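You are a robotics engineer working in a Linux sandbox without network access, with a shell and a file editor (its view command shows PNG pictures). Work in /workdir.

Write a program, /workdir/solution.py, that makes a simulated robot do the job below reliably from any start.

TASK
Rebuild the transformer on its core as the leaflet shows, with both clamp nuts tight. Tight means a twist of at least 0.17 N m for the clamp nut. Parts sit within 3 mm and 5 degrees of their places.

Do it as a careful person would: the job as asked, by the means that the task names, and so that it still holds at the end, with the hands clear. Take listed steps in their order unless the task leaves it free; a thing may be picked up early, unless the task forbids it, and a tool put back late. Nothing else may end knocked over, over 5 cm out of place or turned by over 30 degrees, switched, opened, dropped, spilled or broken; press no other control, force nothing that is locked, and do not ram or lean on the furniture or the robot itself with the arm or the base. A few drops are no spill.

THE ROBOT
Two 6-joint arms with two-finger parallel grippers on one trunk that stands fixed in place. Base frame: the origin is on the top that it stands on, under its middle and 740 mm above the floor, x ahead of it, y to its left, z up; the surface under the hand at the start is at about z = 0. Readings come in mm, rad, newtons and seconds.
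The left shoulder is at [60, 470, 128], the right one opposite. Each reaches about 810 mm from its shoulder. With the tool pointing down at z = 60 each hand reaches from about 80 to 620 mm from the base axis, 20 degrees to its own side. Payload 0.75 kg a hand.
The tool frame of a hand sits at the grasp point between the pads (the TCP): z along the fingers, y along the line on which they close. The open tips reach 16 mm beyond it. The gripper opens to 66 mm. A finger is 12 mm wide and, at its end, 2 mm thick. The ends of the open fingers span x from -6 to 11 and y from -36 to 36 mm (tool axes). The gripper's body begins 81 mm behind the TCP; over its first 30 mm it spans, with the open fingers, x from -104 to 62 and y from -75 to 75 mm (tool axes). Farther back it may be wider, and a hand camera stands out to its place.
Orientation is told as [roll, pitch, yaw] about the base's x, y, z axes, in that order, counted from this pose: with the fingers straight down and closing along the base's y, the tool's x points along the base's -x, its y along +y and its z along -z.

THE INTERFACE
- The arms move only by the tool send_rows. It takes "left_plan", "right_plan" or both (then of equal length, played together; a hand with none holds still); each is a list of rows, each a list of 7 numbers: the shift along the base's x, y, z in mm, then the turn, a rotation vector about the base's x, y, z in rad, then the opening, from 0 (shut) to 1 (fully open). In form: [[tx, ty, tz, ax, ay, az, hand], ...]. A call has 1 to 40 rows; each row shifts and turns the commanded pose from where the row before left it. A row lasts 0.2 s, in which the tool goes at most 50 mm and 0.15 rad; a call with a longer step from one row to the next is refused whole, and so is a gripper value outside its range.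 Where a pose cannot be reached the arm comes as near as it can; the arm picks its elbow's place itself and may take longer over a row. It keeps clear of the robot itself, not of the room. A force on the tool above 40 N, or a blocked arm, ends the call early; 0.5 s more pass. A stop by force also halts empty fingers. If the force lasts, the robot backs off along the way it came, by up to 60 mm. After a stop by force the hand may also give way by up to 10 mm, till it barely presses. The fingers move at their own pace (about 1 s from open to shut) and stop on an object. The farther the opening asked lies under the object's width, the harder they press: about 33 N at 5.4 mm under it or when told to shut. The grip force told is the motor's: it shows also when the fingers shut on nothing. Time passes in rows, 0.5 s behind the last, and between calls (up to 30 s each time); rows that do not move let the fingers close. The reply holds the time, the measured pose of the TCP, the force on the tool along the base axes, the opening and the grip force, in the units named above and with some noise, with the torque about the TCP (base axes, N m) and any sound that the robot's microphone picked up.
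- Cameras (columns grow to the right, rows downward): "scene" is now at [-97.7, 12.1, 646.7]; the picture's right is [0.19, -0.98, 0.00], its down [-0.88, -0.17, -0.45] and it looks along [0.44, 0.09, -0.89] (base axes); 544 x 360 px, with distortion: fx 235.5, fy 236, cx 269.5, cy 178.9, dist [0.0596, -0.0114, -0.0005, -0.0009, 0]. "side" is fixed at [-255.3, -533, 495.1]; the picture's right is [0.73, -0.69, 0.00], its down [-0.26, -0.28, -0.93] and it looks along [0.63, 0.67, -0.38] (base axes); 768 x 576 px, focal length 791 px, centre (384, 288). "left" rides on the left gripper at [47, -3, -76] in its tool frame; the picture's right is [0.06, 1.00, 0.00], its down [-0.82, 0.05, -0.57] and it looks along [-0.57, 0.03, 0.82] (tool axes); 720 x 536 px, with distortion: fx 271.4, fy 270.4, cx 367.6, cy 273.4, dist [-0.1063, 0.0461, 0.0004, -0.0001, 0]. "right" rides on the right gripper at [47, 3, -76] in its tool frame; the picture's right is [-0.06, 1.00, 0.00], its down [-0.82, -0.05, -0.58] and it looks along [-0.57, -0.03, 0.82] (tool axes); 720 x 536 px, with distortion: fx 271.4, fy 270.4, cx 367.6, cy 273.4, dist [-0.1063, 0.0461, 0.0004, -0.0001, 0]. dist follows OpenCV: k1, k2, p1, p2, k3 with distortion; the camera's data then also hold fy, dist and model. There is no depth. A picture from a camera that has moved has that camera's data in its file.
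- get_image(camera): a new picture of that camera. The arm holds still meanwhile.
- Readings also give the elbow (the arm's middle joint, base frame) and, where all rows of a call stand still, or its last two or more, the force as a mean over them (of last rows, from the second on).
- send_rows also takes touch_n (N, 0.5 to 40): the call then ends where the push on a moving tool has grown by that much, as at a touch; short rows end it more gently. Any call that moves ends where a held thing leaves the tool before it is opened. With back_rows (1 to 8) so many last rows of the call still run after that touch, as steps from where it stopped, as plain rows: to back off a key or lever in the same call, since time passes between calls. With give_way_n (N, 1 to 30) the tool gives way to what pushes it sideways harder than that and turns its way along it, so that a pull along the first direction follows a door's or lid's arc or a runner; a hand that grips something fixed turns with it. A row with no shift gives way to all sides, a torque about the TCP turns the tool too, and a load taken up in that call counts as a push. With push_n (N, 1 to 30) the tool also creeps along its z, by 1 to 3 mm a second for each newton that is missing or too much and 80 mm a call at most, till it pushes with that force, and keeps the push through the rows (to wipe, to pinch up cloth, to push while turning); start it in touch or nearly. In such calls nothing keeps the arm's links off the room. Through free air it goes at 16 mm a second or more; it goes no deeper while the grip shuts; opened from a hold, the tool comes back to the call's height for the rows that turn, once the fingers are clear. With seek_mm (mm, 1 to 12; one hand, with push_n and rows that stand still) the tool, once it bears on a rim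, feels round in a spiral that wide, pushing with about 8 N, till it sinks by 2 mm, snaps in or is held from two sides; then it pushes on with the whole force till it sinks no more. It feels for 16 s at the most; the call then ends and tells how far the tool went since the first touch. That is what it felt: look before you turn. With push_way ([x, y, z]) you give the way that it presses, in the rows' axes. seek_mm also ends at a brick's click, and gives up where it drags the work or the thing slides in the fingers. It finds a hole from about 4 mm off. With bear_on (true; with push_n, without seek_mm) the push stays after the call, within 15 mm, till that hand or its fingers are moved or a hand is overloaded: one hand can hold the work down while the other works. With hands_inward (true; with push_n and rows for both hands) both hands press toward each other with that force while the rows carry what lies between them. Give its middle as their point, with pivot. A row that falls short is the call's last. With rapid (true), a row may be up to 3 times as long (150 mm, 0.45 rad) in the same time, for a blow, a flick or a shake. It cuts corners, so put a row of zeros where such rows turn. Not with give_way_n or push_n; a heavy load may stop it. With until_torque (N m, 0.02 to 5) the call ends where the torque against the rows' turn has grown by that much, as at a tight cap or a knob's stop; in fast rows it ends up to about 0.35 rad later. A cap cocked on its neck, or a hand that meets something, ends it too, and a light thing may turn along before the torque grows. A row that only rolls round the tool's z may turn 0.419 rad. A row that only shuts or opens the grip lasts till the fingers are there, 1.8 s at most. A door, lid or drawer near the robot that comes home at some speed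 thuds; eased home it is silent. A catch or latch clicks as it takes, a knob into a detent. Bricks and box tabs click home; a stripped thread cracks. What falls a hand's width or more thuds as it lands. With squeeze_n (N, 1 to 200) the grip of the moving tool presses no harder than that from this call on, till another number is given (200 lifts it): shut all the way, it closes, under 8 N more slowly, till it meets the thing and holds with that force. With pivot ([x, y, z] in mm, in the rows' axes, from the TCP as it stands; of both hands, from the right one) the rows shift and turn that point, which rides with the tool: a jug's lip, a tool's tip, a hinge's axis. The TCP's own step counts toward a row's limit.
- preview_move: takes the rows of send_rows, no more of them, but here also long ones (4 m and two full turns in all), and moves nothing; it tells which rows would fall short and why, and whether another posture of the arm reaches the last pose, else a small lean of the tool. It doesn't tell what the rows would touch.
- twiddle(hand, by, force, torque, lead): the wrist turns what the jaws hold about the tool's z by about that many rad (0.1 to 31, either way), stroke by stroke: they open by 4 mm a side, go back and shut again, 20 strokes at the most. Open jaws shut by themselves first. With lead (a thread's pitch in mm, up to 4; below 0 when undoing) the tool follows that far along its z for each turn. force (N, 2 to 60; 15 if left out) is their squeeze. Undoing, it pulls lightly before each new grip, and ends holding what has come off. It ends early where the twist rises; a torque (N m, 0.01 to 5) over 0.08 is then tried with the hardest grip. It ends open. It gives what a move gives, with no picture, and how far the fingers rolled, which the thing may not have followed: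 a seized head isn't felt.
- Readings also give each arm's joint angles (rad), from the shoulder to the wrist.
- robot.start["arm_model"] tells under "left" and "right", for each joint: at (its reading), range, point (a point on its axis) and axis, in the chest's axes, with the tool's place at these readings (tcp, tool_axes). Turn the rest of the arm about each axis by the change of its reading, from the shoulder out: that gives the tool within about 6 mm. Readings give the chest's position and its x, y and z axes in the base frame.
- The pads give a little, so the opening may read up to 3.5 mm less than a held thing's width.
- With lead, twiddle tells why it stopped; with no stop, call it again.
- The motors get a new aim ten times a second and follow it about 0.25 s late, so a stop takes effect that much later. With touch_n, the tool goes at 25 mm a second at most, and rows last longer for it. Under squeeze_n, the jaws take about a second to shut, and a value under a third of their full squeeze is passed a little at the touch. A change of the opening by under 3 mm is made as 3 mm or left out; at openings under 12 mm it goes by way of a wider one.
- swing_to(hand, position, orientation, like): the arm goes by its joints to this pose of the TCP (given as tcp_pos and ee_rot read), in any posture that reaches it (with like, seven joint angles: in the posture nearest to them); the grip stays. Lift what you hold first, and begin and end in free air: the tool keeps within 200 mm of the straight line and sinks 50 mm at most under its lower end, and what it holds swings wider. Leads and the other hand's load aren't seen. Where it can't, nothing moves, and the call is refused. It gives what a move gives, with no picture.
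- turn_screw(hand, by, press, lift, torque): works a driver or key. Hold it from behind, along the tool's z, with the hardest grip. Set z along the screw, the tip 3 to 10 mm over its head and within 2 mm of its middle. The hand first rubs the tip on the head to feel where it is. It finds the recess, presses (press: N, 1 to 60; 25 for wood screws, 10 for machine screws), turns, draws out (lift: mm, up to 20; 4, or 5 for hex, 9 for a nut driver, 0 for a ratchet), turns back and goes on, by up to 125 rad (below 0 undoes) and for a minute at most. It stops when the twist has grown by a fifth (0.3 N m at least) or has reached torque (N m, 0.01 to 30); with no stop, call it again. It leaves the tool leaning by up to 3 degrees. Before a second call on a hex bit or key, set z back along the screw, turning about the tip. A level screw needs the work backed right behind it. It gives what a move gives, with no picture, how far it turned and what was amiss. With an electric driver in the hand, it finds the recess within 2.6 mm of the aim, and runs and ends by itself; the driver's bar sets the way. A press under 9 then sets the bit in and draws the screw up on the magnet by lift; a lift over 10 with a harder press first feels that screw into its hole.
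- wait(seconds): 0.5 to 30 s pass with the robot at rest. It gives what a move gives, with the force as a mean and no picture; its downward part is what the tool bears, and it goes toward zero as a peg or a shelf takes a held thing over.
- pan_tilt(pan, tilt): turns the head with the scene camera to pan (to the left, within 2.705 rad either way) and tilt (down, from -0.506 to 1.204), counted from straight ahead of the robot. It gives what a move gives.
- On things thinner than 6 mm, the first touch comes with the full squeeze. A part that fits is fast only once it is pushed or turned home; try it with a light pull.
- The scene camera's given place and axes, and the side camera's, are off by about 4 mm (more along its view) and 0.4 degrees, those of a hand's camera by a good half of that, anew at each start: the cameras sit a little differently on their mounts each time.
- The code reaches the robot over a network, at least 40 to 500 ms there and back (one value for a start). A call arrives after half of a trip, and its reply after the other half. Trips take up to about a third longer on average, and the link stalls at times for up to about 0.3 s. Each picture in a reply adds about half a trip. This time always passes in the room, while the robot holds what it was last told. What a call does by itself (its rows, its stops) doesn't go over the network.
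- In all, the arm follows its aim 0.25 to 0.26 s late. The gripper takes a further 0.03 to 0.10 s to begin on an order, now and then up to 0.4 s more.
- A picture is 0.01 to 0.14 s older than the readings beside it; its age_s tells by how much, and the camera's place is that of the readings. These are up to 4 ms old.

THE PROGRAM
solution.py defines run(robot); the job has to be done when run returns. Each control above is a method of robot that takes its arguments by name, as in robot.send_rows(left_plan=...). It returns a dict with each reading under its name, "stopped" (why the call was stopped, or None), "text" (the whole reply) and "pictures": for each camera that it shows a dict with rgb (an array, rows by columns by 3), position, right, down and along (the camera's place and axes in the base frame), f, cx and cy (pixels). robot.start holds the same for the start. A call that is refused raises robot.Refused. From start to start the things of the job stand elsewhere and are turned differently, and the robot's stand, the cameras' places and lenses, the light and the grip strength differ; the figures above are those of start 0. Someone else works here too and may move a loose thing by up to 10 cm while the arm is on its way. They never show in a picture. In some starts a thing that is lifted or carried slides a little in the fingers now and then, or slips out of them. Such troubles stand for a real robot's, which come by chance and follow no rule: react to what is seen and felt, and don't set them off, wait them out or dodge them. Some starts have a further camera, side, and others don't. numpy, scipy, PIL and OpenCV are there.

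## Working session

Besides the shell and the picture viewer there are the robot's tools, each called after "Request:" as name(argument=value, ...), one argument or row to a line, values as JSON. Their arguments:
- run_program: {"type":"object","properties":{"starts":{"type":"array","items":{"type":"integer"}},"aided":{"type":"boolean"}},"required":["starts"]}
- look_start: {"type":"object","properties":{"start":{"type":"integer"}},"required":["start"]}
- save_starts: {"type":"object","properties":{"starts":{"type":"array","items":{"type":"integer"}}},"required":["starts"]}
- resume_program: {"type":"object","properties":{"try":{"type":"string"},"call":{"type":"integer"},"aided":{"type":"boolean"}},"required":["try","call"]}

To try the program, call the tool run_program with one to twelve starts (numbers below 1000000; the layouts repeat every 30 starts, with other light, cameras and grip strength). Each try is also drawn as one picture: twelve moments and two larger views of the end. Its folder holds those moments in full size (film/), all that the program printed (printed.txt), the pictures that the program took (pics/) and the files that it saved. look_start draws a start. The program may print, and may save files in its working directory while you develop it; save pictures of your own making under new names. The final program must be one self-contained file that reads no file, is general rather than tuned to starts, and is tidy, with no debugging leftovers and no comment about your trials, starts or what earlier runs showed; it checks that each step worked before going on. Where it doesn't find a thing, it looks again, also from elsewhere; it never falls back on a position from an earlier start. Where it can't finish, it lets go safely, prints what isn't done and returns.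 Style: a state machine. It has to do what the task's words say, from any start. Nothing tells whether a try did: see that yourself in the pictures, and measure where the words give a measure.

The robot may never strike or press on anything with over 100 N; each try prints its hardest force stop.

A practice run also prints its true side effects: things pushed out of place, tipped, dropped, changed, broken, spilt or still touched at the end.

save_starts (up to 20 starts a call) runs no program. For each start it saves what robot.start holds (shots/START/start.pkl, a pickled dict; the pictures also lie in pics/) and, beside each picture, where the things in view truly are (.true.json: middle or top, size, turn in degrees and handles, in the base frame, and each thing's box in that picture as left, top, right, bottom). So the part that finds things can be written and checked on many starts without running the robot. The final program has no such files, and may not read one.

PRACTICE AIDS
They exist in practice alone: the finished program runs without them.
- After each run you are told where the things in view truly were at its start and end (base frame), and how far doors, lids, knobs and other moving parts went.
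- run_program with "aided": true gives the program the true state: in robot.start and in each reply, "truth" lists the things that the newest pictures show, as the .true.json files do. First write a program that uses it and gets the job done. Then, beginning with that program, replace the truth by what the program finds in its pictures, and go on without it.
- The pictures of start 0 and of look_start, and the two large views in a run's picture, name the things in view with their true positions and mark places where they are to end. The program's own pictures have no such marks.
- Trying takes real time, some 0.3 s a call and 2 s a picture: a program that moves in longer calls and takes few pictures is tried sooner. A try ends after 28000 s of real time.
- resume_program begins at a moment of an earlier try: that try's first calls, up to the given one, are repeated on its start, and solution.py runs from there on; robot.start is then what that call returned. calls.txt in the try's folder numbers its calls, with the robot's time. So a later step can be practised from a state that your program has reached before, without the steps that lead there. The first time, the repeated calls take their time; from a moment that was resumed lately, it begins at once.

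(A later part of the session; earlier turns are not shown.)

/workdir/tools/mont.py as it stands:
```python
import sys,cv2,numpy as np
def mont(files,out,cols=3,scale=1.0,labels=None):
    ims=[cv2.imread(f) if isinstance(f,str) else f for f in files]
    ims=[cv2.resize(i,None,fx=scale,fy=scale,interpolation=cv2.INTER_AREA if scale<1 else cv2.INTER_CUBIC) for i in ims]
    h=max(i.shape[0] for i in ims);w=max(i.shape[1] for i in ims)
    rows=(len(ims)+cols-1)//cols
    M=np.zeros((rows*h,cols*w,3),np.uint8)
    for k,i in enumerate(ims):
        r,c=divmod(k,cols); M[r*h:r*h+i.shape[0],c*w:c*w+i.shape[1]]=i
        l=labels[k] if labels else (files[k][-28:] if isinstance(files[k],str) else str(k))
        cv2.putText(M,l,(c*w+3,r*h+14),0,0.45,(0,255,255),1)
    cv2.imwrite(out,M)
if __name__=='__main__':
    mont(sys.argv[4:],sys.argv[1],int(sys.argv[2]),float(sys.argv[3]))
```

```bash
cd /workdir && cat src/f_world.py src/g_plan.py
```

```text
# ---------------------------------------------------------------- what is known of the table

PARTS = ("bare winding", "taped winding", "yoke", "clamp bar", "shunt", "shunt", "nut", "nut")
HEAD_ERRORS = (4, 4, 6, 0.4, 0.4, 0.4)
GOOD_FIT = {"core": 0.45, "bare winding": 0.4, "taped winding": 0.4, "yoke": 0.36, "clamp bar": 0.42,
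            "shunt": 0.33, "nut": 0.3}


class Thing:
    """A thing lies on the table, or it rides on a carrier: a hand or the core."""

    def __init__(self, kind, belief):
        self.kind, self.shape, self.belief = kind, SHAPES[kind], belief
        self.index = belief.add(np.zeros(3), np.ones(3))
        self.found = False
        self.inspected = False              # seen from close by where it lies now
        self.carrier, self.riding = None, None
        self.seat = None
        self.tight = False

    @property
    def pose(self):
        if self.carrier is None:
            return flat_pose(*self.belief.mean[self.index])
        return (self.carrier.tool if isinstance(self.carrier, Arm) else self.carrier.pose) @ self.riding

    def lay(self, place, sigmas, source, twists, ray=UP):
        """It lies at this place, as told by a camera or a hand whose errors move it by these twists."""
        shifts = twists[:, :3] + np.cross(twists[:, 3:], (*place[:2], 0))
        shifts -= np.outer(shifts[:, 2], ray / ray[2])
        self.belief.derive(self.index, place, sigmas, source, np.c_[shifts[:, :2], twists[:, 5]].T)
        self.found, self.inspected, self.carrier = True, False, None


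class World:
    """The arms and the things, kept up to date from the pictures."""

    def __init__(self, robot):
        self.robot, self.belief = robot, Belief()
        self.arms = [Arm(robot, side, self.belief) for side in ("left", "right")]
        self.head = self.belief.add(np.zeros(6), np.ones(6))
        self.stand = stand_shape([arm.chain.shoulder for arm in self.arms])
        self.leaflet, self.core, *self.parts = (Thing(kind, self.belief) for kind in ("leaflet", "core", *PARTS))
        for arm in self.arms:
            view = View(robot.start["pictures"][arm.side])
            self.sight_fingers(arm, view)

    def bodies(self, without=()):
        things = (self.leaflet, self.core, *self.parts)
        return [(thing.shape, thing.pose) for thing in things if thing.found and thing not in without]

    def obstacles(self, without=()):
        return np.vstack([self.stand.cloud, *(apply(T, shape.cloud) for shape, T in self.bodies(without))])

    def loose(self):
        return [thing for thing in (self.core, *self.parts) if thing.carrier is None]

    def missing(self):
        return [thing for thing in self.loose() if not thing.found]

    def load(self, arm):
        return next((part for part in self.parts if part.carrier is arm), None)

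    def survey_from_head(self):
        view = View(self.robot.get_image(camera="scene")["pictures"]["scene"])
        twists = freedoms(view.camera, HEAD_ERRORS)
        view.camera = screw(self.belief.mean[self.head] @ twists) @ view.camera
        T = find_leaflet(view)
        self.leaflet.lay((*T[:2, 3], yaw_of(T)), (4, 4, 0.02), self.head, twists, T[:3, 3] - view.camera[:3, 3])
        sought = [thing for thing in self.loose() if thing is not self.core or not thing.found]
        self.survey(view, sought, self.head, twists, [])

    def survey_from_hand(self, arm):
        self.survey(arm.view(), self.missing(), arm.index, arm.camera_twists, [(finger_shape(arm.opening), arm.tool)])

    def survey(self, view, sought, source, twists, hands):
        """Look for things over the whole view; those still near their known places are left as they are."""
        bodies = [(self.stand, np.eye(4)), *hands, *self.bodies(sought)]
        places = Survey(view, bodies).find([thing.kind for thing in sought])
        gap = lambda thing, place: norm(thing.pose[:2, 3] - place[1:3]) if thing.found else 500
        pairs = [(thing, place) for thing in sought for place in places if place[0] == thing.kind]
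        while pairs:
            thing, place = min(pairs, key=lambda pair: gap(*pair))
            pairs = [pair for pair in pairs if pair[0] is not thing and pair[1] is not place]
            if gap(thing, place) > 12:
                thing.lay(place[1:4], (3, 3, 0.08), source, twists, (*place[1:3], 0) - view.camera[:3, 3])

    def sight_fingers(self, arm, view):
        """The fingers in the hand's own picture tell how its camera is mounted."""
        view.camera = arm.camera
        index, twists = arm.index[6:], -arm.camera_twists[6:]
        free = self.belief.spread(index, twists, freedoms(view.camera, (0.3, 0.3, 0.3, 0.05, 0.05, 0.05)))
        fit = search(view, finger_edges(), arm.tool, free)
        if fit.score > 0.6:
            self.belief.update(index, twists, free, fit)

    def screens(self, arm, without):
        """The bodies that may hide a thing from a hand's camera."""
        near = [(shape, T) for shape, T in self.bodies(without) if norm(T[:2, 3] - arm.tool[:2, 3]) < 300]
        return [(finger_shape(arm.opening), arm.tool), *near]

    def sight(self, arm, view, thing):
        """Fit a thing that stands on the table. Gives its pose as this arm has it here, or None."""
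        T = thing.pose
        index = np.r_[arm.index, thing.index]
        twists = np.vstack([-arm.camera_twists, freedoms(pose(T[:3, 3]), (1, 1, 0, 0, 0, math.degrees(1)))])
        free = self.belief.spread(index, twists, freedoms(view.camera, PICTURE_NOISE))
        riders = [part for part in self.parts if part.carrier is thing]
        screens, attached = self.screens(arm, [thing, *riders]), [(part.shape, part.riding) for part in riders]
        fit = search(view, thing.shape, T, free, screens, attached)
        if "winding" in thing.kind and not thing.inspected:
            turned = search(view, thing.shape, T @ flat_pose(0, 0, math.pi / 2), free, screens)
            if turned.score > fit.score:
                fit = turned
                self.belief.mean[thing.index[2]] += math.pi / 2
        if fit.score < GOOD_FIT[thing.kind] or fit.count < 25:
            return None
        seen = inverse(view.camera) @ fit.pose
        self.belief.update(index, twists, free, fit)
        view.camera = arm.camera
        return view.camera @ seen

    def sight_near(self, arm, view, part, T, sigmas):
        """Fit a part that is off the table near this pose. Gives its pose, or None."""
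        fit = search(view, part.shape, T, freedoms(T, sigmas), self.screens(arm, [part]))
        return fit.pose if fit.score > GOOD_FIT[part.kind] and fit.count > 15 else None


# ---------------------------------------------------------------- planning

# A part's place on the core: x along the core, z of its underside, and the z at which it begins to go on.
Seat = namedtuple("Seat", "kind x z entry")
SEATS = (Seat("bare winding", 0, 22.7, 70.7), Seat("shunt", -24, 41.7, 70.7), Seat("shunt", 24, 41.7, 70.7),
         Seat("taped winding", 0, 50.7, 70.7), Seat("yoke", 0, 70.7, 70.7), Seat("clamp bar", 0, 86.7, STUD_TOP),
         Seat("nut", -STUD_X, 96.7, STUD_TOP), Seat("nut", STUD_X, 96.7, STUD_TOP))

# Where the fingers can take each kind: x, y, height of their tips, yaw, width, cost.
# A part is fitted with a hold that costs nothing; the others only serve to bring it nearer.
QUARTER = math.pi / 2
WINDING_HOLDS = [(0, 0, 6, 0, 58, 0), (0, 23, 6, 0, 12, 1), (0, -23, 6, 0, 12, 1),
                 (24, 0, 6, QUARTER, 14, 1), (-24, 0, 6, QUARTER, 14, 1)]
HOLDS = {
    "core": [(0, 0, 28, 0, 32, 0)],
    "bare winding": WINDING_HOLDS,
    "taped winding": WINDING_HOLDS,
    "yoke": [(0, 0, 4, 0, 32, 0), (14, 0, 4, 0, 32, 2), (-14, 0, 4, 0, 32, 2)],
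    "clamp bar": [(0, 0, 2.5, 0, 24, 0), (18, 0, 2.5, 0, 24, 2), (-18, 0, 2.5, 0, 24, 2)],
    "shunt": [(0, 0, 2.5, 0, 40, 0), (0, 0, 2.5, QUARTER, 14, 0.1)],
    "nut": [(0, 0, 3, yaw, 23.6, 0) for yaw in np.arange(6) * math.pi / 6],
}
PAD = np.array([0, 0, 13.0])                # the middle of the pads in the tool's frame
TIP = 17.7
EASY_RADIUS, WORST_RADIUS = 528, 545        # from a shoulder to where a part is fitted
RELAY_COST = 2.5

Grasp = namedtuple("Grasp", "pose width opening cost fitting")
# One trip of a part: to its seat (target in the core's frame), or, with no seat, to a target on the table.
Trip = namedtuple("Trip", "cost arm thing grasp target seat")


@lru_cache(maxsize=None)
def grasps(kind):
    """Tool poses in a thing's frame, upright and leaned about the line on which the fingers close."""
    found = []
    for x, y, tip, yaw, width, cost in HOLDS[kind]:
        for half in (0, math.pi):
            for lean in (0, 12, -12, 24, -24, 36, -36, 46, -46):
                contact = tool_pose((x, y, tip + TIP - PAD[2] + abs(lean) / 15), yaw + half)
                G = contact @ pose(axes=rotation((0, rad(lean), 0))) @ pose(-PAD)
                opening = min(66, round(width) + (14 if width < 20 else 18))
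                found.append(Grasp(G, width, opening, cost + (lean / 22) ** 2, cost == 0 and lean == 0))
    return sorted(found, key=lambda grasp: grasp.cost)


def effort(arm, T, opening, cloud, rise=12, margin=10):
    """What it costs to work at a tool pose, coming from above; infinite if the hand can't get there."""
    strain = arm.strain(shifted(T, rise * UP))
    if strain == math.inf:
        return strain
    gap = min(hand_shape(opening).clearance(arm.within_reach(shifted(T, z * UP)), cloud) for z in (0, 35, 70, 110))
    return math.inf if gap < 1.5 else strain + 4 * max(0, 1 - gap / margin) ** 2


def cheapest(options):
    """The option whose first entry is lowest, or None if there is no finite one."""
    return min((option for option in options if option[0] < math.inf), key=lambda option: option[0], default=None)


class Planner:
    """Chooses arms, grasps and the places where one arm leaves a part for the other."""

    def __init__(self, world):
        self.world = world

    def takes(self, thing, T, cloud, arms=None, choice=None):
        """(cost, arm, grasp) for each way to take a thing that lies at this pose, cheapest first."""
        ways = []
        for arm in arms or self.world.arms:
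            for grasp in choice or grasps(thing.kind):
                if sum(cost < grasp.cost for cost, way, _ in ways if way is arm) >= 4:
                    break
                ways.append((grasp.cost + effort(arm, T @ grasp.pose, grasp.opening, cloud), arm, grasp))
        return sorted((way for way in ways if way[0] < math.inf), key=lambda way: way[0])

    def fitting(self, arm, G, opening, seat, cloud):
        """(cost, pose on the core) for the best way round to seat a part that is held with the tool at G."""
        yaws = np.arange(8) * math.pi / 4 if seat.kind == "nut" else (0, math.pi)
        targets = [flat_pose(seat.x, 0, yaw, seat.z) for yaw in yaws]
        return cheapest((3 * effort(arm, self.world.core.pose @ target @ G, opening, cloud,
                                    seat.entry - seat.z + 10, 3), target) for target in targets)

    def next_trip(self, seat):
        """The trip that brings a part straight to this seat, or else nearer to the arm that can seat it."""
        world, trips = self.world, []
        parts = [part for part in world.parts if part.kind == seat.kind and part.found and not part.seat]
        upright = [grasp for grasp in grasps(seat.kind) if grasp.fitting]
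        cloud = world.obstacles()
        fits = [(self.fitting(arm, upright[0].pose, upright[0].opening, seat, cloud), arm) for arm in world.arms]
        fits = {arm: fit[0] for fit, arm in fits if fit}
        for part in parts if fits else ():
            for cost, arm, grasp in self.takes(part, part.pose, world.obstacles([part]), list(fits), upright):
                trips.append(Trip(cost + fits[arm], arm, part, grasp, None, seat))
        builder = min(fits, key=fits.get, default=None)
        if builder and all(trip.cost > RELAY_COST + fits[builder] for trip in trips):
            relays = (self.relay(part, builder) for part in parts)
            trips += [trip._replace(cost=trip.cost + RELAY_COST + fits[builder]) for trip in relays if trip]
        return cheapest(trips)

    def nut_trip(self):
        """The trip to a nut that is on its stud but not yet tight."""
        upright = [grasp for grasp in grasps("nut") if grasp.fitting]
        nuts = [part for part in self.world.parts if part.kind == "nut" and not part.tight]
        return cheapest(Trip(cost, arm, nut, grasp, flat_pose(nut.seat.x, 0, 0, nut.seat.z), nut.seat) for nut in nuts
                        for cost, arm, grasp in self.takes(nut, nut.pose, self.world.obstacles([nut]), None, upright))

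    def relay(self, part, taker, reserved=()):
        """A trip to a free place on the table where the taker can pick the part up for fitting."""
        cloud = np.vstack([self.world.obstacles([part]), *reserved])
        takes = self.takes(part, part.pose, self.world.obstacles([part]))
        upright = [grasp for grasp in grasps(part.kind) if grasp.fitting]
        spots = GRID[::8, 8:-80:8].reshape(-1, 2)
        room = cKDTree(cloud[:, :2]).query(spots)[0] - abs(part.shape.corners()[:, 1]).max()
        far = lambda arm: np.maximum(norm(spots - arm.chain.shoulder[:2], axis=1) - 500, 0) / 40
        best = None
        for cost, arm, grasp in takes[:4]:
            rank = far(arm) ** 2 + far(taker) ** 2 + (np.maximum(70 - room, 0) / 25) ** 2
            rank += norm(spots - part.pose[:2, 3], axis=1) / 1000 + 100 * (spots[:, 0] < 70)
            for k in np.argsort(rank)[:40]:
                if best and best.cost < cost + 0.3 * rank[k] + 0.3:
                    break
                for yaw in np.arange(12) * math.pi / 6:
                    T = flat_pose(*spots[k], yaw)
                    total = cost + 0.3 * rank[k] + effort(arm, T @ grasp.pose, grasp.opening, cloud, margin=20)
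                    if total < math.inf and part.shape.clearance(T, cloud) > 14:
                        total += min(effort(taker, T @ g.pose, g.opening, cloud, margin=20) for g in upright[:4])
                        best = cheapest([Trip(total, arm, part, grasp, T, None), *([best] if best else [])])
        return best

    def radius(self, poses):
        """For poses of the core, how far the worst of its middle and its studs is from the nearer shoulder."""
        points = np.array([apply(T, [(x, 0, 0) for x in (-STUD_X, 0, STUD_X)])[:, :2] for T in poses])
        return np.min([norm(points - arm.chain.shoulder[:2], axis=2) for arm in self.world.arms], 0).max(1)

    def core_trip(self):
        """The trip that slides a core which stands too far off within reach, or first clears its way."""
        world, core = self.world, self.world.core
        start = core.pose
        steps = np.stack(np.meshgrid(np.arange(-160, 21, 8), np.arange(-96, 97, 8), (0, 0.2, -0.2, 0.4, -0.4)), -1)
        steps = steps.reshape(-1, 3)
        moved = lambda step: stepped(start, np.array([*step[:2], 0, 0, 0, step[2]]))
        radius = self.radius([moved(step) for step in steps])
        rank = (norm(steps[:, :2], axis=1) / 45) ** 2 + 2 * abs(steps[:, 2])
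        rank += (np.maximum(radius - EASY_RADIUS, 0) / 8) ** 2 + 100 * (radius > WORST_RADIUS - 8)
        cloud = world.obstacles([core])
        takes = self.takes(core, start, cloud)
        best = None
        for k in np.argsort(rank)[:150]:
            if best and best[0] < rank[k]:
                break
            stations = [moved(steps[k] * share) for share in (0.4, 0.7, 1.15)]
            swept = np.vstack([apply(T, core.shape.cloud) for T in stations])
            blocking = [part for part in world.parts if part.found and part.shape.clearance(part.pose, swept) < 8]
            if min(world.leaflet.shape.clearance(world.leaflet.pose, swept), 
                   world.stand.clearance(np.eye(4), swept)) < 8:
                continue
            for cost, arm, grasp in takes[:4]:
                cost += effort(arm, moved(steps[k]) @ grasp.pose, grasp.opening, cloud) + rank[k] + 4 * len(blocking)
                trip = Trip(cost, arm, core, grasp, moved(steps[k]), None)
                best = cheapest([(cost, trip, blocking, swept), *([best] if best else [])])
        if best is None:
            return None
        _, trip, blocking, swept = best
        return self.relay(blocking[0], trip.arm, [swept]) if blocking else trip
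```

```bash
cd /workdir && cat src/h_job.py; cat solution.py
```

```text
# ---------------------------------------------------------------- the job

class State(Enum):
    SURVEY = auto()
    SEARCH = auto()
    PLAN = auto()
    CALIBRATE = auto()
    TAKE = auto()
    SLIDE = auto()
    SET_DOWN = auto()
    ALIGN = auto()
    INSERT = auto()
    RUN_NUT = auto()
    TIGHTEN = auto()
    CHECK = auto()
    RECOVER = auto()
    FINISH = auto()
    END = auto()


HELD_ERRORS = (2, 0.8, 2, 1, 3, 1)
SEATED_ERRORS = (1.5, 1.5, 1.2, 1, 1, 1.5)
ROLL_LIMIT = 2.8
TIGHT_TORQUE = 0.3
PITCH = 1.0


def top_of(thing):
    return LEG_TOP if thing.kind == "core" else HEIGHTS[thing.kind]


class Job:
    """The state machine: each state is a method that gives the next state."""

    def __init__(self, robot):
        self.world = World(robot)
        self.planner = Planner(self.world)
        self.state = State.SURVEY
        self.trip = None
        self.core_seen = None               # the core's pose as the working arm last had it
        self.troubles = 0
        self.misses = 0                     # times that the part in hand has not gone on
        self.searched = 0

    def run(self):
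        while self.state is not State.END:
            self.advance()

    def advance(self):
        try:
            self.state = getattr(self, self.state.name.lower())()
        except Trouble as trouble:
            print(f"{self.state.name}: {trouble}")
            self.troubles += 1
            self.state = State.RECOVER if self.troubles < 25 else State.END

    def open_seats(self):
        return [seat for seat in SEATS if all(part.seat != seat for part in self.world.parts)]

    # ------------------------------------------------------------ ways through the air

    def travel(self, arm, goal):
        """Up, across and down to a pose, by the lowest way that keeps clear of everything."""
        load = self.world.load(arm)
        cloud, hand = self.world.obstacles([load]), hand_shape(round(max(arm.opening, 66 * arm.grip)))

        def gap(T):
            if not load:
                return hand.clearance(T, cloud)
            held = T @ load.riding
            return min(hand.clearance(T, cloud), load.shape.clearance(held, cloud),
                       apply(held, load.shape.corners())[:, 2].min())

        here, routes = arm.tool, []
        for z, inward in ((65, 0), (110, 0), (165, 0), (205, 0), (205, 0.25), (240, 0.25)):
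            up, over = (arm.within_reach(at_height(T, max(z, T[2, 3]))) for T in (here, goal))
            drawn = [shifted(T, inward * (arm.chain.shoulder - T[:3, 3]) * (1, 1, 0)) for T in (up, over)]
            corners = [up, *drawn, over] if inward else [up, over]
            routes.append((-min(gap(T) for a, b in zip(corners, corners[1:]) for T in arm.line(a, b, 20)), corners))
            if routes[-1][0] < -20:
                break
        corners = cheapest(routes)[1]
        corners = [T for T, end in zip(corners, [here, *[None] * (len(corners) - 2), goal])
                   if end is None or abs(T[2, 3] - end[2, 3]) > 3]
        arm.move(*corners, goal)

    def park(self, arm):
        goal = tool_pose((280, 0.96 * arm.chain.shoulder[1], 230), 0)
        if norm(arm.tool[:3, 3] - goal[:3, 3]) > 40:
            self.travel(arm, goal)

    def make_room(self, arm):
        for other in self.world.arms:
            if other is not arm:
                self.park(other)

    def look_from(self, arm, point, back, z, turn=0.0):
        """Take the hand to where it sees a point on the table from so far back."""
        way = (point - arm.chain.shoulder)[:2]
        radius = np.clip(norm(way) - back, 220, 525)
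        place = arm.chain.shoulder[:2] + unit(way) * radius
        arm.grip = 1.0
        self.travel(arm, tool_pose((*place, z), math.atan2(way[1], way[0]) + turn))

    # ------------------------------------------------------------ finding and planning

    def survey(self):
        self.make_room(None)
        self.world.survey_from_head()
        return State.PLAN

    def search(self):
        """Look for what is missing with the hands' cameras, from a new place each time."""
        places = [(420, 0), (450, 200), (450, -200), (200, 150), (200, -150), (300, 330), (300, -330)]
        if self.searched >= 2 * len(places):
            return State.FINISH
        x, y = places[self.searched // 2]
        arm = self.world.arms[self.searched % 2]
        self.searched += 1
        self.make_room(arm)
        self.look_from(arm, np.array([x, y, 0]), 90, 200)
        self.world.survey_from_hand(arm)
        return State.PLAN

    def plan(self):
        world, seats = self.world, self.open_seats()
        if not seats:
            self.trip = self.planner.nut_trip()
            return State.TAKE if self.trip else State.FINISH
        if world.missing() and self.searched < 6 or any(t.kind in ("core", seats[0].kind) for t in world.missing()):
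            return State.SEARCH
        if not all(arm.calibrated for arm in world.arms):
            return State.CALIBRATE
        too_far = self.planner.radius([world.core.pose])[0] > WORST_RADIUS
        self.trip = self.planner.core_trip() if too_far else None
        self.trip = self.trip or self.planner.next_trip(seats[0])
        if not self.trip:
            print(f"no way to bring the {seats[0].kind} to its seat")
            return State.FINISH
        self.misses = 0
        return State.TAKE

    def calibrate(self):
        """Look at a large thing with the wrist turned this way and that, to learn an arm's errors."""
        world = self.world
        arm = [arm for arm in world.arms if not arm.calibrated][-1]
        marks = [thing for thing in world.loose() if thing.found and thing.kind not in ("shunt", "nut")]
        marks.sort(key=lambda t: max(norm((t.pose[:3, 3] - arm.chain.shoulder)[:2]), 500) - 170 * (t is world.core))
        self.make_room(arm)
        good = 0
        for back, z, turn in ((50, 180, 0), (30, 165, 1.5), (30, 165, -1.5), (130, 165, 0)):
            self.look_from(arm, marks[0].pose[:3, 3], back, z, turn)
            view = arm.view()
            near = [mark for mark in marks if norm(mark.pose[:2, 3] - arm.tool[:2, 3]) < 200][:2]
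            good += any([world.sight(arm, view, mark) is not None for mark in near])
        if good < 3:
            marks[0].found = False
            raise Trouble(f"the {marks[0].kind} isn't where it was")
        arm.calibrated = True
        return State.PLAN

    # ------------------------------------------------------------ taking and bringing nearer

    def locate(self, arm, thing):
        """A close look at a thing that rests on the table or on the core."""
        world, view = self.world, arm.view()
        base = thing.carrier or thing
        seen = world.sight(arm, view, base)
        if seen is None:
            base.found = False
            raise Trouble(f"the {base.kind} isn't where it was")
        if base is world.core:
            self.core_seen = seen
        if base is not thing:
            seen = world.sight_near(arm, view, thing, seen @ thing.riding, SEATED_ERRORS)
            if seen is None:
                raise Trouble(f"the {thing.kind} isn't seen on the core")
            thing.riding = inverse(self.core_seen) @ seen
        return seen

    def take(self):
        _, arm, thing, grasp, _, seat = self.trip
        self.make_room(arm)
        planned = thing.pose
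        above = top_of(thing) - apply(grasp.pose, (0, 0, TIP))[2]
        over = lambda T, z: shifted(T @ grasp.pose, z * UP)
        arm.grip = grasp.opening / 66
        self.travel(arm, over(planned, above + 50))
        first = self.locate(arm, thing)
        change = difference(first, planned)
        was_inspected, thing.inspected = thing.inspected, True
        if not was_inspected and (norm(change[:2]) > 6 or abs(change[5]) > 0.2):
            return State.PLAN
        arm.move(over(first, above + 10))
        seen = self.locate(arm, thing)
        if norm(difference(seen, first)[:2]) > 3.5:
            thing.found = thing.carrier is not None
            raise Trouble(f"the {thing.kind} has moved")
        for _ in range(3):
            arm.move(over(seen, above + 4))
            if norm(apply(arm.tool, PAD)[:2] - apply(over(seen, 0), PAD)[:2]) < 2:
                break
        arm.move(over(seen, 3))
        arm.nudge(over(seen, 0), PAD, 0.6 if seat else 1.2)
        arm.close(grasp.width)
        if thing is self.world.core:
            return State.SLIDE
        thing.carrier, thing.riding = arm, inverse(grasp.pose)
        if thing.seat:
            return State.RUN_NUT
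        return State.ALIGN if seat else State.SET_DOWN

    def leave(self, arm, thing, T):
        """Let go of a thing that stands on the table at about this pose."""
        arm.relax()
        thing.lay((*T[:2, 3], yaw_of(T)), (2.5, 2.5, 0.05), arm.index[:6], arm.camera_twists[:6])
        thing.inspected = True
        arm.open(self.trip.grasp.opening)
        arm.move(shifted(arm.tool, (top_of(thing) + 15) * UP))

    def slide(self):
        """Drag the core by its middle leg; it is too heavy to be lifted."""
        _, arm, core, grasp, target, _ = self.trip
        goal = at_height(target @ grasp.pose, arm.tool[2, 3])
        for _ in range(10):
            error = difference(goal, arm.tool)
            if norm(error[:2]) < 5 and abs(error[5]) < 0.07:
                break
            arm.move(goal, pace=8)
        self.leave(arm, core, arm.tool @ inverse(grasp.pose))
        self.locate(arm, core)
        return State.PLAN

    def set_down(self):
        _, arm, part, _, target, _ = self.trip
        over = lambda z: shifted(target, z * UP) @ inverse(part.riding)
        self.travel(arm, over(30))
        self.look_in_hand(arm, arm.view())
        arm.move(over(12))
        arm.move(over(2))
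        arm.sink(lambda: part.pose[2, 3] + 1.5)
        if part.pose[2, 3] > 5:
            raise Trouble(f"the {part.kind} doesn't get down to the table")
        self.leave(arm, part, part.pose)
        return State.PLAN

    # ------------------------------------------------------------ fitting

    def look_in_hand(self, arm, view):
        part = self.world.load(arm)
        errors = HELD_ERRORS if part.kind != "nut" else (*HELD_ERRORS[:5], 0)
        seen = self.world.sight_near(arm, view, part, part.pose, errors)
        if seen is not None:
            part.riding = inverse(arm.tool) @ seen
        return seen is not None

    def look_at_work(self, arm):
        """The core and the part in the hand, from one picture."""
        view = arm.view()
        seen = self.world.sight(arm, view, self.world.core)
        if seen is None:
            self.world.core.found = False
            raise Trouble("the core isn't where it was")
        self.core_seen = seen
        self.look_in_hand(arm, view)

    def on_core(self, part):
        return inverse(self.core_seen) @ part.pose

    def over_seat(self, z):
        """The tool's pose that holds the part in line with its seat, with its underside at this height."""
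        return self.core_seen @ at_height(self.trip.target, z) @ inverse(self.trip.thing.riding)

    def align(self):
        _, arm, part, grasp, _, seat = self.trip
        if not self.misses:
            fitting = self.planner.fitting(arm, inverse(part.riding), grasp.opening, seat, self.world.obstacles([part]))
            if not fitting:
                raise Trouble(f"the {part.kind} can't be brought over its seat")
            self.trip = self.trip._replace(target=fitting[1])
            self.core_seen = self.world.core.pose
            self.travel(arm, self.over_seat(seat.entry + 26))
            self.look_at_work(arm)
            arm.move(self.over_seat(seat.entry + 14))
        for gap in (7, None):
            if gap:
                self.look_at_work(arm)
                arm.move(self.over_seat(seat.entry + gap))
            else:
                self.look_at_work(arm)
            outward = (arm.tool[:3, 3] - arm.chain.shoulder) * (1, 1, 0)
            drift = 3.5 * (arm.chain.shoulder[2] - seat.entry) * outward / (outward @ outward)
            arm.nudge(shifted(self.over_seat(seat.entry + 3.5), drift), part.riding[:3, 3], 0.35)
        return State.INSERT

    def insert(self):
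        _, arm, part, grasp, _, seat = self.trip
        height = lambda: self.on_core(part)[2, 3]
        if part.kind == "nut":
            arm.sink(lambda: height() - seat.entry + 3.5)
            return State.RUN_NUT
        arm.sink(lambda: height() - max(seat.entry - 3, seat.z + 0.3))
        if height() > max(seat.entry - 2.5, seat.z + 2):
            self.misses += 1
            if self.misses > 6:
                raise Trouble(f"the {part.kind} doesn't go on")
            print(f"the {part.kind} rests on the rim")
            arm.relax()
            arm.move(self.over_seat(seat.entry + 8))
            return State.ALIGN
        for _ in range(10):
            if height() < seat.z + 2:
                break
            arm.move(self.over_seat(max(height() - 10, seat.z)))
        arm.sink(lambda: height() - seat.z - 0.3)
        if height() > seat.z + 3:
            raise Trouble(f"the {part.kind} sticks {height() - seat.z:.0f} mm over its seat")
        return self.let_go()

    def let_go(self):
        _, arm, part, grasp, target, _ = self.trip
        arm.relax()
        part.carrier, part.riding = self.world.core, target
        arm.open(grasp.opening)
        arm.move(at_height(arm.tool, target[2, 3] + TIP + 45))
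        return State.CHECK

    def check(self):
        """See that the part lies in its seat."""
        _, arm, part, _, target, seat = self.trip
        self.locate(arm, part)
        error = difference(part.riding, target)
        print(f"{part.kind}: {np.round(error[:3], 1)} mm, {np.degrees(error[3:]).round(1)} degrees from its seat")
        if norm(error[:2]) < 2.4 and abs(error[2]) < 2.4 and (norm(error[3:]) < rad(4) or part.kind == "nut"):
            part.seat, part.riding = seat, flat_pose(*part.riding[:2, 3], yaw_of(part.riding), seat.z)
        return State.PLAN

    # ------------------------------------------------------------ the nuts

    def regrip(self, arm, nut):
        """Let go of the nut, roll the wrist back and take the nut again by its middle."""
        arm.relax()
        nut.carrier, nut.riding = self.world.core, pose((self.trip.seat.x, 0, self.on_core(nut)[2, 3]))
        arm.open(40)
        arm.roll(-ROLL_LIMIT - arm.rolled)
        view = arm.view()
        seen = self.world.sight_near(arm, view, nut, self.core_seen @ nut.riding, (2.5, 2.5, 3, 0, 0, 0))
        if seen is None:
            raise Trouble("the nut isn't seen on its stud")
        self.core_seen = shifted(self.core_seen, (seen - self.core_seen @ nut.riding)[:3, 3] * (1, 1, 0))
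        arm.nudge(pose(seen[:3, 3] + (TIP + 4) * UP, DOWN), (0, 0, 0), 0.5)
        arm.close(self.trip.grasp.width)
        nut.carrier, nut.riding = arm, inverse(arm.tool) @ seen

    def run_nut(self):
        """Turn the nut down stroke by stroke. The first one stops just short of the bar, which it would tilt."""
        _, arm, nut, _, _, seat = self.trip
        alone = len(self.open_seats()) > 1
        for stroke in range(14):
            room = ROLL_LIMIT - arm.rolled
            left = (self.on_core(nut)[2, 3] - seat.z - 1.0) * 2 * math.pi / PITCH if alone else math.inf
            if min(room, left) > 0.3 and arm.roll(min(room, left), until_torque=0.15):
                return self.let_go() if alone else State.TIGHTEN
            if left < room:
                return self.let_go()
            self.regrip(arm, nut)
        raise Trouble("the nut doesn't run down")

    def tighten(self):
        _, arm, nut, _, _, seat = self.trip
        if ROLL_LIMIT - arm.rolled < 1.5:
            self.regrip(arm, nut)
        for _ in range(20):
            arm.roll(0.04)
        nut.tight = True
        return self.let_go()

    # ------------------------------------------------------------ troubles and the end

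    def recover(self):
        return State.END

    def finish(self):
        self.make_room(None)
        for seat in self.open_seats():
            print(f"not done: {seat.kind}")
        return State.END


def run(robot):
    Job(robot).run()
import sys; sys.path.insert(0,'/workdir/tools')
from hook import *
def run(robot):
    drive(robot,resume='016_start23/ck290_INSERT')
```

```bash
cd /workdir && cat tools/hook.py tools/lib.py tools/t26.py; ls runs tools
```

```text
"""Development wrapper: logs, overlays and checkpoints round the job."""
import lib,time
from lib import *
np.set_printoptions(suppress=True,linewidth=200,precision=2)
K=np.array([1,1,1,57.3,57.3,57.3])
G=dict(n=0,robot=None,job=None,t0=time.time())
NAME={id(s):k for k,s in SHAPES.items()}
_search=lib.search
def search(view,shape,T,free,others=(),attached=(),**k):
    f=_search(view,shape,T,free,others,attached,**k);G['n']+=1
    name=NAME.get(id(shape)) or [k for k,s in SHAPES.items() if s.edges.shape==shape.edges.shape and s.solids[0][1]==shape.solids[0][1]+0] or 'fingers'
    if not isinstance(name,str):name=name[0]
    cv2.imwrite('v%03d_%s.jpg'%(G['n'],name.replace(' ','')),draw(view,[f]))
    pickle.dump((G['n'],G['robot'].n,name,view.camera,T,free,[(NAME.get(id(s),s),P) for s,P in others],[(NAME.get(id(s),s),P) for s,P in attached],f.pose,f.score),G['fits']);G['fits'].flush()
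    print('    v%03d c%d %s s%.2f n%d chi%.0f'%(G['n'],G['robot'].n,name,f.score,f.count,f.amounts@f.amounts),(difference(f.pose,T)*K).round(1))
    return f
lib.search=search
def wrapm(cls,name,after):
    fn=getattr(cls,name)
    def w(self,*a,**k):
        n=G['robot'].n;r=fn(self,*a,**k);after(self,r,G['robot'].n-n,*a,**k);return r
    setattr(cls,name,w)
F=lambda a:np.round(a.reply[a.side+'_force']).astype(int)
wrapm(Arm,'move',lambda a,r,n,*g,**k:print('    move',g[-1][:3,3].round().astype(int),'err',(difference(g[-1],a.tool)*K).round(1),'F',F(a),[e for e in extra(a.reply) if 'so far' not in e] or ''))
wrapm(Arm,'nudge',lambda a,r,n,g,p,*x,**k:print('    nudge',r,n,'calls',(apply(g,p)-apply(a.tool,p)).round(2),(difference(g,a.tool)*K)[3:].round(1)))
def tr(a):
    t=a.reply.get('truth') or []
    return [(x['name'][-3:],x['centre'][2],x['yaw'],x['tilt']) for x in t if x['name'][-3:] in('nut','ore','bar') and x['centre'][2]>20] or ''
wrapm(Job,'regrip',lambda j,r,n,a,nut:print('    nut on core',j.on_core(nut)[:3,3].round(2)))
def off(a):
    j=G['job'];p=j.world.load(a)
    return (difference(j.on_core(p),j.trip.target)*K).round(1) if p and j.trip.seat and j.trip.target is not None else a.tool[:3,3].round(1)
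wrapm(Arm,'dip',lambda a,r,n,d:print('    dip %.1f'%r,off(a),'F',F(a)))
wrapm(Arm,'roll',lambda a,r,n,*x,**k:print('    roll',np.round(x,2),k,r,'at %.2f'%a.rolled,a.tool[:3,3].round(1),'F',F(a),'tw %.2f lead %.3f'%(a.twist,abs(a.chain.solve(a.aim)[5]-a.q[5])),tr(a),'op',a.opening,[e for e in extra(a.reply) if 'so far' not in e and 'stopped in' not in e] or ''))
wrapm(Arm,'close',lambda a,r,n,w:print('    closed',a.opening,a.reply[a.side+'_finger_force']))
wrapm(Job,'look_at_work',lambda j,r,n,a:print('    part vs seat',off(a)))
def attach(job,robot):
    job.world.robot=robot
    for a in job.world.arms:a.robot=robot
def drive(robot,resume=None,until=None,patch=None):
    robot=G['robot']=Log(robot);G['fits']=open('fits.pkl','wb')
    if resume:
        job,robot.n=pickle.load(open('/workdir/runs/%s.pkl'%resume,'rb'));attach(job,robot)
        for t in (job.world.leaflet,job.world.core,*job.world.parts):t.shape=SHAPES[t.kind];t.__dict__.setdefault('tight',False)
        for a in job.world.arms:a.read(robot.start)
    else: job=Job(robot)
    G['job']=job
    if patch:patch(job)
    while job.state is not State.END and not (until and until(job)):
        t=job.trip
        if job.state.name not in('PLAN','SURVEY'):
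            attach(job,None)
            for x in (job.world.leaflet,job.world.core,*job.world.parts):x.shape=None
            st=job.world.stand;pickle.dump((job,robot.n),open('ck%d_%s.pkl'%(robot.n,job.state.name),'wb'));attach(job,robot)
            for x in (job.world.leaflet,job.world.core,*job.world.parts):x.shape=SHAPES[x.kind]
        print('==',job.state.name,'call',robot.n,'%.0fs'%(time.time()-G['t0']),(t.arm.side,t.thing.kind,t.thing.pose[:2,3].round(),'lean %.0f'%np.degrees(lean_of(t.grasp.pose)),'seat' if t.seat else t.target[:2,3].round(),'%.1f'%t.cost) if job.state.name=='TAKE' else '')
        job.advance()
    return job
import glob,sys
sys.path.insert(0,'/workdir/tools')
from common import *
from dev import *
from mont import mont
for _f in sorted(glob.glob('/workdir/src/*.py')):
    exec(compile(open(_f).read(),_f,'exec'))
def draw(view,fits,scale=1,box=None,g=0.6):
    im=gain(view.rgb,g)
    if box is None: box=(0,0,*view.size)
    if box=='auto':
        px=np.vstack([(f.outline if hasattr(f,'outline') else f).pixels for f in fits]); lo=np.maximum(px.min(0)-15,0).astype(int);hi=np.minimum(px.max(0)+15,view.size).astype(int);box=(*lo,*(hi-lo))
    x,y,w,h=box
    if scale>20: scale=scale/max(w,h)
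    im=cv2.resize(im[y:y+h,x:x+w],None,fx=scale,fy=scale,interpolation=cv2.INTER_CUBIC)
    for f in fits:
        if hasattr(f,'outline'):
            if not f.count: continue
            px=view.project(apply(f.pose,f.outline.local));sup=f.support if len(f.support)==len(px) else np.zeros(len(px))
        else: px=f.pixels;sup=np.ones(len(px))
        for p,s in zip(px,sup):
            q=(p-[x,y]+0.5)*scale-0.5
            cv2.circle(im,(int(round(q[0]*4)),int(round(q[1]*4))),3,(0,255,0) if s>0.4 else (0,0,255),-1,cv2.LINE_AA,2)
    return im
def tpose(t): return flat_pose(t['centre'][0],t['centre'][1],rad(t['yaw']),t['foot_top_z'][0])
def rpose(r,h): return pose(r[h+'_tcp_pos'],rmat(r[h+'_ee_rot']))
KIND={'transformer core':'core','bare winding':'bare winding','taped winding':'taped winding','iron yoke':'yoke','clamp bar':'clamp bar','small iron shunt':'shunt','clamp nut':'nut','leaflet':'leaflet'}
def fits(run):
    """Replays the searches of a run: yields (n, name, view, T, free, others, attached, pose, score)."""
    L=readlog('runs/'+run);f=open('runs/'+run+'/fits.pkl','rb');calls=[x for x in L if x[0] not in('start','note')];off=None
    sh=lambda l:[(SHAPES[s] if isinstance(s,str) else s,P) for s,P in l]
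    while True:
        try:n,c,name,cam,T,free,o,a,P,sc=pickle.load(f)
        except EOFError:return
        if name=='fingers':off=0;continue
        if off is None: off=c-1-[i for i,x in enumerate(calls) if x[0]=='get_image' and x[1]['camera']!='scene'][0]
        k,kw,r=calls[c-1-off];v=View(r['pictures'][kw['camera']]);v.camera=cam;v.reply=r
        yield n,name,v,T,free,sh(o),sh(a),P,sc
from lib import *
ims=[]
for run,ns in(('018_start23',(7,)),('016_start23',(86,92))):
  for n,name,v,T,free,o,a,P,sc in fits(run):
    if n in ns:
        f=Fit(v,SHAPES[name],P,free*1e-3,o,a,spans=(2.5,));ims.append(draw(v,[f],520,'auto',0.4))
mont(ims,'view/m1.png',3,1)
runs:
003_start0
004_start1
005_start1
006_start10
006_start11
006_start2
006_start25
007_start10
008_start10
009_start10
010_start10
011_start1
012_start10
013_start10
014_start30
014_start31
014_start32
014_start33
014_start34
014_start35
014_start36
014_start37
014_start38
014_start39
014_start40
014_start41
015_start19
016_start23
017_start23
018_start23

tools:
__pycache__
ba.py
common.py
dev.py
exp.py
hook.py
lib.py
mont.py
nutexp.py
plot.py
summ.py
t1.py
t10.py
t11.py
t12.py
t13.py
t14.py
t15.py
t16.py
t17.py
t18.py
t19.py
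t2.py
t20.py
t21.py
t22.py
t23.py
t24.py
t25.py
t26.py
t3.py
t4.py
t5.py
t6.py
t7.py
t8.py
t9.py
```

```bash
cd /workdir && cat tools/common.py tools/dev.py | head -150; cat runs/018_start23/printed.txt | tail -120; cat shots/0/pics/*scene*.true.json | head -120
```

```text
import json,pickle,glob,numpy as np,cv2
def load(s): return pickle.load(open(f'/workdir/shots/{s}/start.pkl','rb'))
def truth(s):
    T={}
    for f in glob.glob(f'/workdir/shots/{s}/pics/*.true.json'):
        for t in json.load(open(f))['things']:
            T[(t['name'],tuple(t['centre']))]=t
    return [t for k,t in sorted(T.items())]
def loadpic(stem):
    p=json.load(open(stem+'.json')); p['rgb']=cv2.imread(stem+'.png')[:,:,::-1].copy()
    for k in('position','right','down','along','dist'):
        if k in p: p[k]=np.array(p[k],float)
    return p
def proj(p,X):
    X=np.asarray(X,float)-p['position']; x=X@p['right'];y=X@p['down'];z=X@p['along']
    x=x/z;y=y/z
    if 'dist' in p:
        k1,k2,p1,p2,k3=p['dist'];r2=x*x+y*y;g=1+k1*r2+k2*r2*r2+k3*r2**3
        x,y=x*g+2*p1*x*y+p2*(r2+2*x*x),y*g+p1*(r2+2*y*y)+2*p2*x*y
    return np.stack([p['f']*x+p['cx'],p.get('fy',p['f'])*y+p['cy']],-1)
def gain(rgb,g=0.7):
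    x=rgb.astype(np.float32);x=x/np.percentile(x,98)
    return np.ascontiguousarray((np.clip(x,0,1)**g*255).astype(np.uint8)[:,:,::-1])
def picsof(L):
    o=[];tag=None
    for k,a,r in L:
        if k=='note':tag=a[0]
        elif k=='get_image':o.append((tag,a['camera'],r['pictures'][a['camera']],r))
    return o
import numpy as np, pickle, os, time
from scipy.spatial.transform import Rotation as Rot
R0=np.diag([-1.,1,-1])
def rmat(rpy): return Rot.from_euler('xyz',rpy).as_matrix()@R0
class Log:
    """Wraps the robot and records every call."""
    def __init__(s,robot,name='log.pkl'):
        s.r=robot;s.start=robot.start;s.Refused=robot.Refused;s.f=open(name,'wb');s.n=0
        pickle.dump(('start',{},robot.start),s.f)
    def note(s,*a): pickle.dump(('note',a,{}),s.f);s.f.flush()
    def __getattr__(s,k):
        fn=getattr(s.r,k)
        def call(**kw):
            r=fn(**kw);s.n+=1
            pickle.dump((k,kw,r),s.f);s.f.flush();return r
        return call
def readlog(run):
    f=open(run if run.endswith('.pkl') else run+'/log.pkl','rb');o=[]
    while True:
        try:o.append(pickle.load(f))
        except EOFError:return o
def extra(r):
    return [l for l in r['text'].split('\n') if not l.startswith(('left_','right_','chest','head pan','t:')) and 'joints allow' not in l]
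class Simple:
    def __init__(s,robot):
        s.r=robot;st=robot.start;s.last=st
        s.cmd={h:[np.array(st[h+'_tcp_pos']),rmat(st[h+'_ee_rot'])] for h in('left','right')}
    def go(s,h,p,R,op=1,step=35,rest=1,**kw):
        p=np.array(p,float)
        if np.ndim(R)==1:R=rmat(R)
        d=p-s.cmd[h][0]; a=Rot.from_matrix(R@s.cmd[h][1].T).as_rotvec()
        n=int(max(1,np.ceil(np.linalg.norm(d)/step),np.ceil(np.linalg.norm(a)/0.14)))
        r=s.r.send_rows(**{h+'_plan':[[*(d/n),*(a/n),op]]*n+[[0]*6+[op]]*rest},**kw)
        s.cmd[h]=[p,R];s.last=r
        e=extra(r)
        if e or r['stopped']:print(h,p,r['stopped'],e)
        return r
class Kin:
    def __init__(s,model):
        k=[0,1,3,4,5,6]
        s.at=np.array(model['at'])[k];s.ax=np.array(model['axis'])[k];s.ax/=np.linalg.norm(s.ax,axis=1)[:,None]
        s.pt=np.array(model['point'])[k]+[0,0,128];s.p0=np.array(model['tcp'])+[0,0,128.]
        u,_,v=np.linalg.svd(np.array(model['tool_axes']).T);s.R0=u@v
    def fk(s,q,jac=False):
        R=np.eye(3);t=np.zeros(3);A=[];P=[]
        for a,p,d in zip(s.ax,s.pt,q-s.at):
            A.append(R@a);P.append(R@p+t)
            Q=Rot.from_rotvec(a*d).as_matrix();t=t+R@(p-Q@p);R=R@Q
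        p=R@s.p0+t;R=R@s.R0
        if jac:
            A=np.array(A);return p,R,np.vstack([np.cross(A,p-np.array(P)).T,A.T])
        return p,R
    def ik(s,p,R,q):
        q=np.array(q,float)
        for i in range(30):
            a,B,J=s.fk(q,True);e=np.r_[p-a,Rot.from_matrix(R@B.T).as_rotvec()]
            d=np.linalg.solve(J,e);q=q+d*min(1,0.3/max(abs(d).max(),1e-9))
            if abs(d).max()<1e-7:break
        return q
def jq(r,h): return np.array(r[h+'_joint angles'])[[0,1,3,4,5,6]]
== INSERT call 290 291s 
    dip 2.2 [ 0.2  0.2 11.   0.7  0.1  0.1] F [-4 -5 -1]
    dip 0.1 [ 0.2  0.2 10.9  0.7  0.2  0.1] F [ 0 -1  1]
    dip 2.7 [-1.   0.3  8.2  1.   0.5  0. ] F [-3 -5 -1]
    dip 0.0 [-1.   0.3  8.2  1.   0.5  0. ] F [ 0 -1  6]
    dip 0.0 [-1.   0.3  8.2  1.   0.5  0. ] F [1 0 9]
== RUN_NUT call 295 300s 
    roll [2.97] {'until_torque': 0.15} False at 2.79 [278.5 -82.5 123.5] F [-4 -7  4] tw 0.04 lead 0.008 [('ore', 53.0, 104.0, 0), ('bar', 92.0, -77.0, 0), ('nut', 109.0, 64.0, 0)] op 23.3 
    roll [-5.6] {} False at -2.80 [278.  -81.2 123.1] F [-4 -6 -3] tw -0.02 lead 0.003 [('ore', 53.0, 104.0, 0), ('bar', 92.0, -77.0, 0), ('nut', 109.0, 64.0, 0)] op 40.3 
    v001 c300 nut s0.75 n80 chi1 [1.6 1.5 2.1 0.  0.  0. ]
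    nudge True 3 calls [-0.1  -0.26 -0.53] [  3.1   0.9 135.1]
    closed 23.1 23.4
    nut on core [-68.     0.   105.29]
    roll [5.6] {'until_torque': 0.15} False at 2.80 [278.3 -81.7 127.8] F [-1 -2 -3] tw 0.05 lead 0.006 [('ore', 53.0, 103.0, 0), ('bar', 92.0, -77.0, 0), ('nut', 109.0, 105.0, 0)] op 23.1 
    roll [-5.6] {} False at -2.81 [278.1 -80.  128.1] F [-3 -6 -1] tw 0.01 lead 0.004 [('ore', 53.0, 103.0, 0), ('bar', 92.0, -77.0, 0), ('nut', 109.0, 105.0, 0)] op 40.1 
    v002 c309 nut s0.75 n79 chi0 [-0.   0.2 -0.2  0.   0.   0. ]
    nudge True 4 calls [-0.58 -0.18  0.85] [  2.8   0.9 134.8]
    closed 23.3 22.5
    nut on core [-68.    -0.   105.23]
    roll [5.61] {'until_torque': 0.15} False at 2.79 [278.5 -79.3 123.2] F [-3 -5  0] tw 0.08 lead 0.010 [('ore', 53.0, 103.0, 0), ('bar', 92.0, -77.0, 0), ('nut', 108.0, 144.0, 0)] op 22.9 
    roll [-5.59] {} False at -2.80 [277.8 -77.9 122.1] F [-3 -3 -3] tw 0.01 lead 0.003 [('ore', 53.0, 103.0, 0), ('bar', 92.0, -77.0, 0), ('nut', 108.0, 144.0, 0)] op 39.9 
    v003 c319 nut s0.74 n79 chi0 [-0.1 -0.1  0.6  0.   0.   0. ]
    nudge True 4 calls [-0.42 -0.42  0.99] [  2.9   1.3 134.9]
    closed 23.1 23.0
    nut on core [-68.     0.   103.84]
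    roll [5.6] {'until_torque': 0.15} False at 2.79 [279.9 -81.  125.9] F [ -2  -2 -11] tw 0.02 lead 0.011 [('ore', 53.0, 104.0, 0), ('bar', 92.0, -76.0, 0), ('nut', 107.0, -175.0, 0)] op 23.1 
    roll [-5.59] {} False at -2.80 [279.5 -80.3 125.5] F [-1 -2 -1] tw 0.01 lead 0.000 [('ore', 53.0, 104.0, 0), ('bar', 92.0, -76.0, 0), ('nut', 107.0, -175.0, 0)] op 40.1 
    v004 c329 nut s0.75 n79 chi0 [ 1.4 -0.1 -0.8  0.   0.   0. ]
    nudge True 1 calls [-0.07 -0.2  -0.36] [  2.1   0.9 134.9]
    closed 23.1 23.4
    nut on core [-68.    -0.   103.36]
    roll [5.61] {'until_torque': 0.15} False at 2.80 [280.  -81.  124.6] F [-3 -4  0] tw 0.08 lead 0.011 [('ore', 53.0, 104.0, 0), ('bar', 92.0, -76.0, 0), ('nut', 106.0, -133.0, 0)] op 23.1 
    roll [-5.59] {} False at -2.81 [279.2 -80.5 123.7] F [-3 -5 -3] tw -0.01 lead 0.007 [('ore', 53.0, 104.0, 0), ('bar', 92.0, -76.0, 0), ('nut', 106.0, -133.0, 0)] op 40.1 
    v005 c336 nut s0.74 n79 chi0 [ 0.2  0.2 -0.2  0.   0.   0. ]
    nudge True 5 calls [-0.66 -0.17 -0.15] [  1.7   0.4 134.8]
    closed 23.1 22.9
    nut on core [-68.    -0.   102.29]
    roll [5.61] {'until_torque': 0.15} False at 2.79 [281.1 -81.4 122.9] F [-4 -7  0] tw 0.03 lead 0.016 [('ore', 53.0, 105.0, 0), ('bar', 92.0, -75.0, 0), ('nut', 105.0, -85.0, 0)] op 23.1 
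    roll [-5.59] {} False at -2.80 [280.8 -80.2 122.8] F [0 0 1] tw -0.04 lead 0.003 [('ore', 53.0, 105.0, 0), ('bar', 92.0, -75.0, 0), ('nut', 105.0, -85.0, 0)] op 40.1 
    v006 c347 nut s0.75 n79 chi0 [1.1 0.  0.6 0.  0.  0. ]
    nudge True 2 calls [ 0.07 -0.05  0.44] [  1.4   0.4 134.9]
    closed 23.1 23.5
    nut on core [-68.     0.   101.53]
    roll [5.61] {'until_torque': 0.15} False at 2.80 [281.1 -81.  121.5] F [-5 -9  0] tw -0.02 lead 0.005 [('ore', 53.0, 105.0, 0), ('bar', 92.0, -75.0, 0), ('nut', 104.0, -43.0, 0)] op 23.1 
    roll [-5.6] {} False at -2.80 [280.9 -79.4 121.1] F [1 1 0] tw -0.02 lead 0.003 [('ore', 53.0, 105.0, 0), ('bar', 92.0, -75.0, 0), ('nut', 104.0, -43.0, 0)] op 40.1 
    v007 c355 nut s0.76 n79 chi0 [0.1 0.1 0.2 0.  0.  0. ]
    nudge True 5 calls [-0.22 -0.06  1.04] [  1.3   0.7 135.4]
    closed 23.1 23.5
    nut on core [-68.     0.   100.44]
RUN_NUT: the part slipped out of the fingers
== RECOVER call 362 414s 
{"time_s": 0.0, "things": [{"name": "transformer core", "centre": [378.0, 6.0, 53.0], "size": [176.0, 84.0, 106.0], "yaw": -99.0, "tilt": 0, "foot_top_z": [0.0, 106.0], "box": [271, 112, 329, 158]}, {"name": "bare winding", "centre": [185.0, 239.0, 10.0], "size": [62.0, 58.0, 19.0], "yaw": -40.0, "tilt": 0, "foot_top_z": [0.0, 19.0], "box": [202, 165, 229, 191]}, {"name": "taped winding", "centre": [203.0, 6.0, 10.0], "size": [62.0, 58.0, 19.0], "yaw": 174.0, "tilt": 0, "foot_top_z": [0.0, 19.0], "box": [280, 173, 304, 199]}, {"name": "iron yoke", "centre": [364.0, 213.0, 8.0], "size": [96.0, 32.0, 16.0], "yaw": -132.0, "tilt": 0, "foot_top_z": [0.0, 16.0], "box": [226, 121, 250, 146]}, {"name": "clamp bar", "centre": [468.0, 90.0, 5.0], "size": [160.0, 24.0, 10.0], "yaw": -90.0, "tilt": 0, "foot_top_z": [0.0, 10.0], "box":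 [257, 108, 303, 122]}, {"name": "small iron shunt", "centre": [260.0, 122.0, 5.0], "size": [14.0, 40.0, 9.0], "yaw": 100.0, "tilt": 0, "foot_top_z": [0.0, 9.0], "box": [256, 158, 261, 170]}, {"name": "small iron shunt", "centre": [440.0, -139.0, 5.0], "size": [14.0, 40.0, 9.0], "yaw": -158.0, "tilt": 0, "foot_top_z": [0.0, 9.0], "box": [338, 128, 352, 135]}, {"name": "clamp nut", "centre": [443.0, -211.0, 7.0], "size": [24.0, 24.0, 14.0], "yaw": 48.0, "tilt": 0, "foot_top_z": [0.0, 14.0], "box": [363, 130, 371, 137]}, {"name": "clamp nut", "centre": [257.0, -84.0, 7.0], "size": [24.0, 24.0, 14.0], "yaw": -138.0, "tilt": 0, "foot_top_z": [0.0, 14.0], "box": [320, 172, 328, 180]}, {"name": "leaflet", "centre": [665.0, 39.0, 133.0], "size": [420.0, 193.0, 265.0], "yaw": -89.0, "tilt": 0, "foot_top_z": [0.0, 265.0], "box": [243, -6, 390, 104]}]}
```

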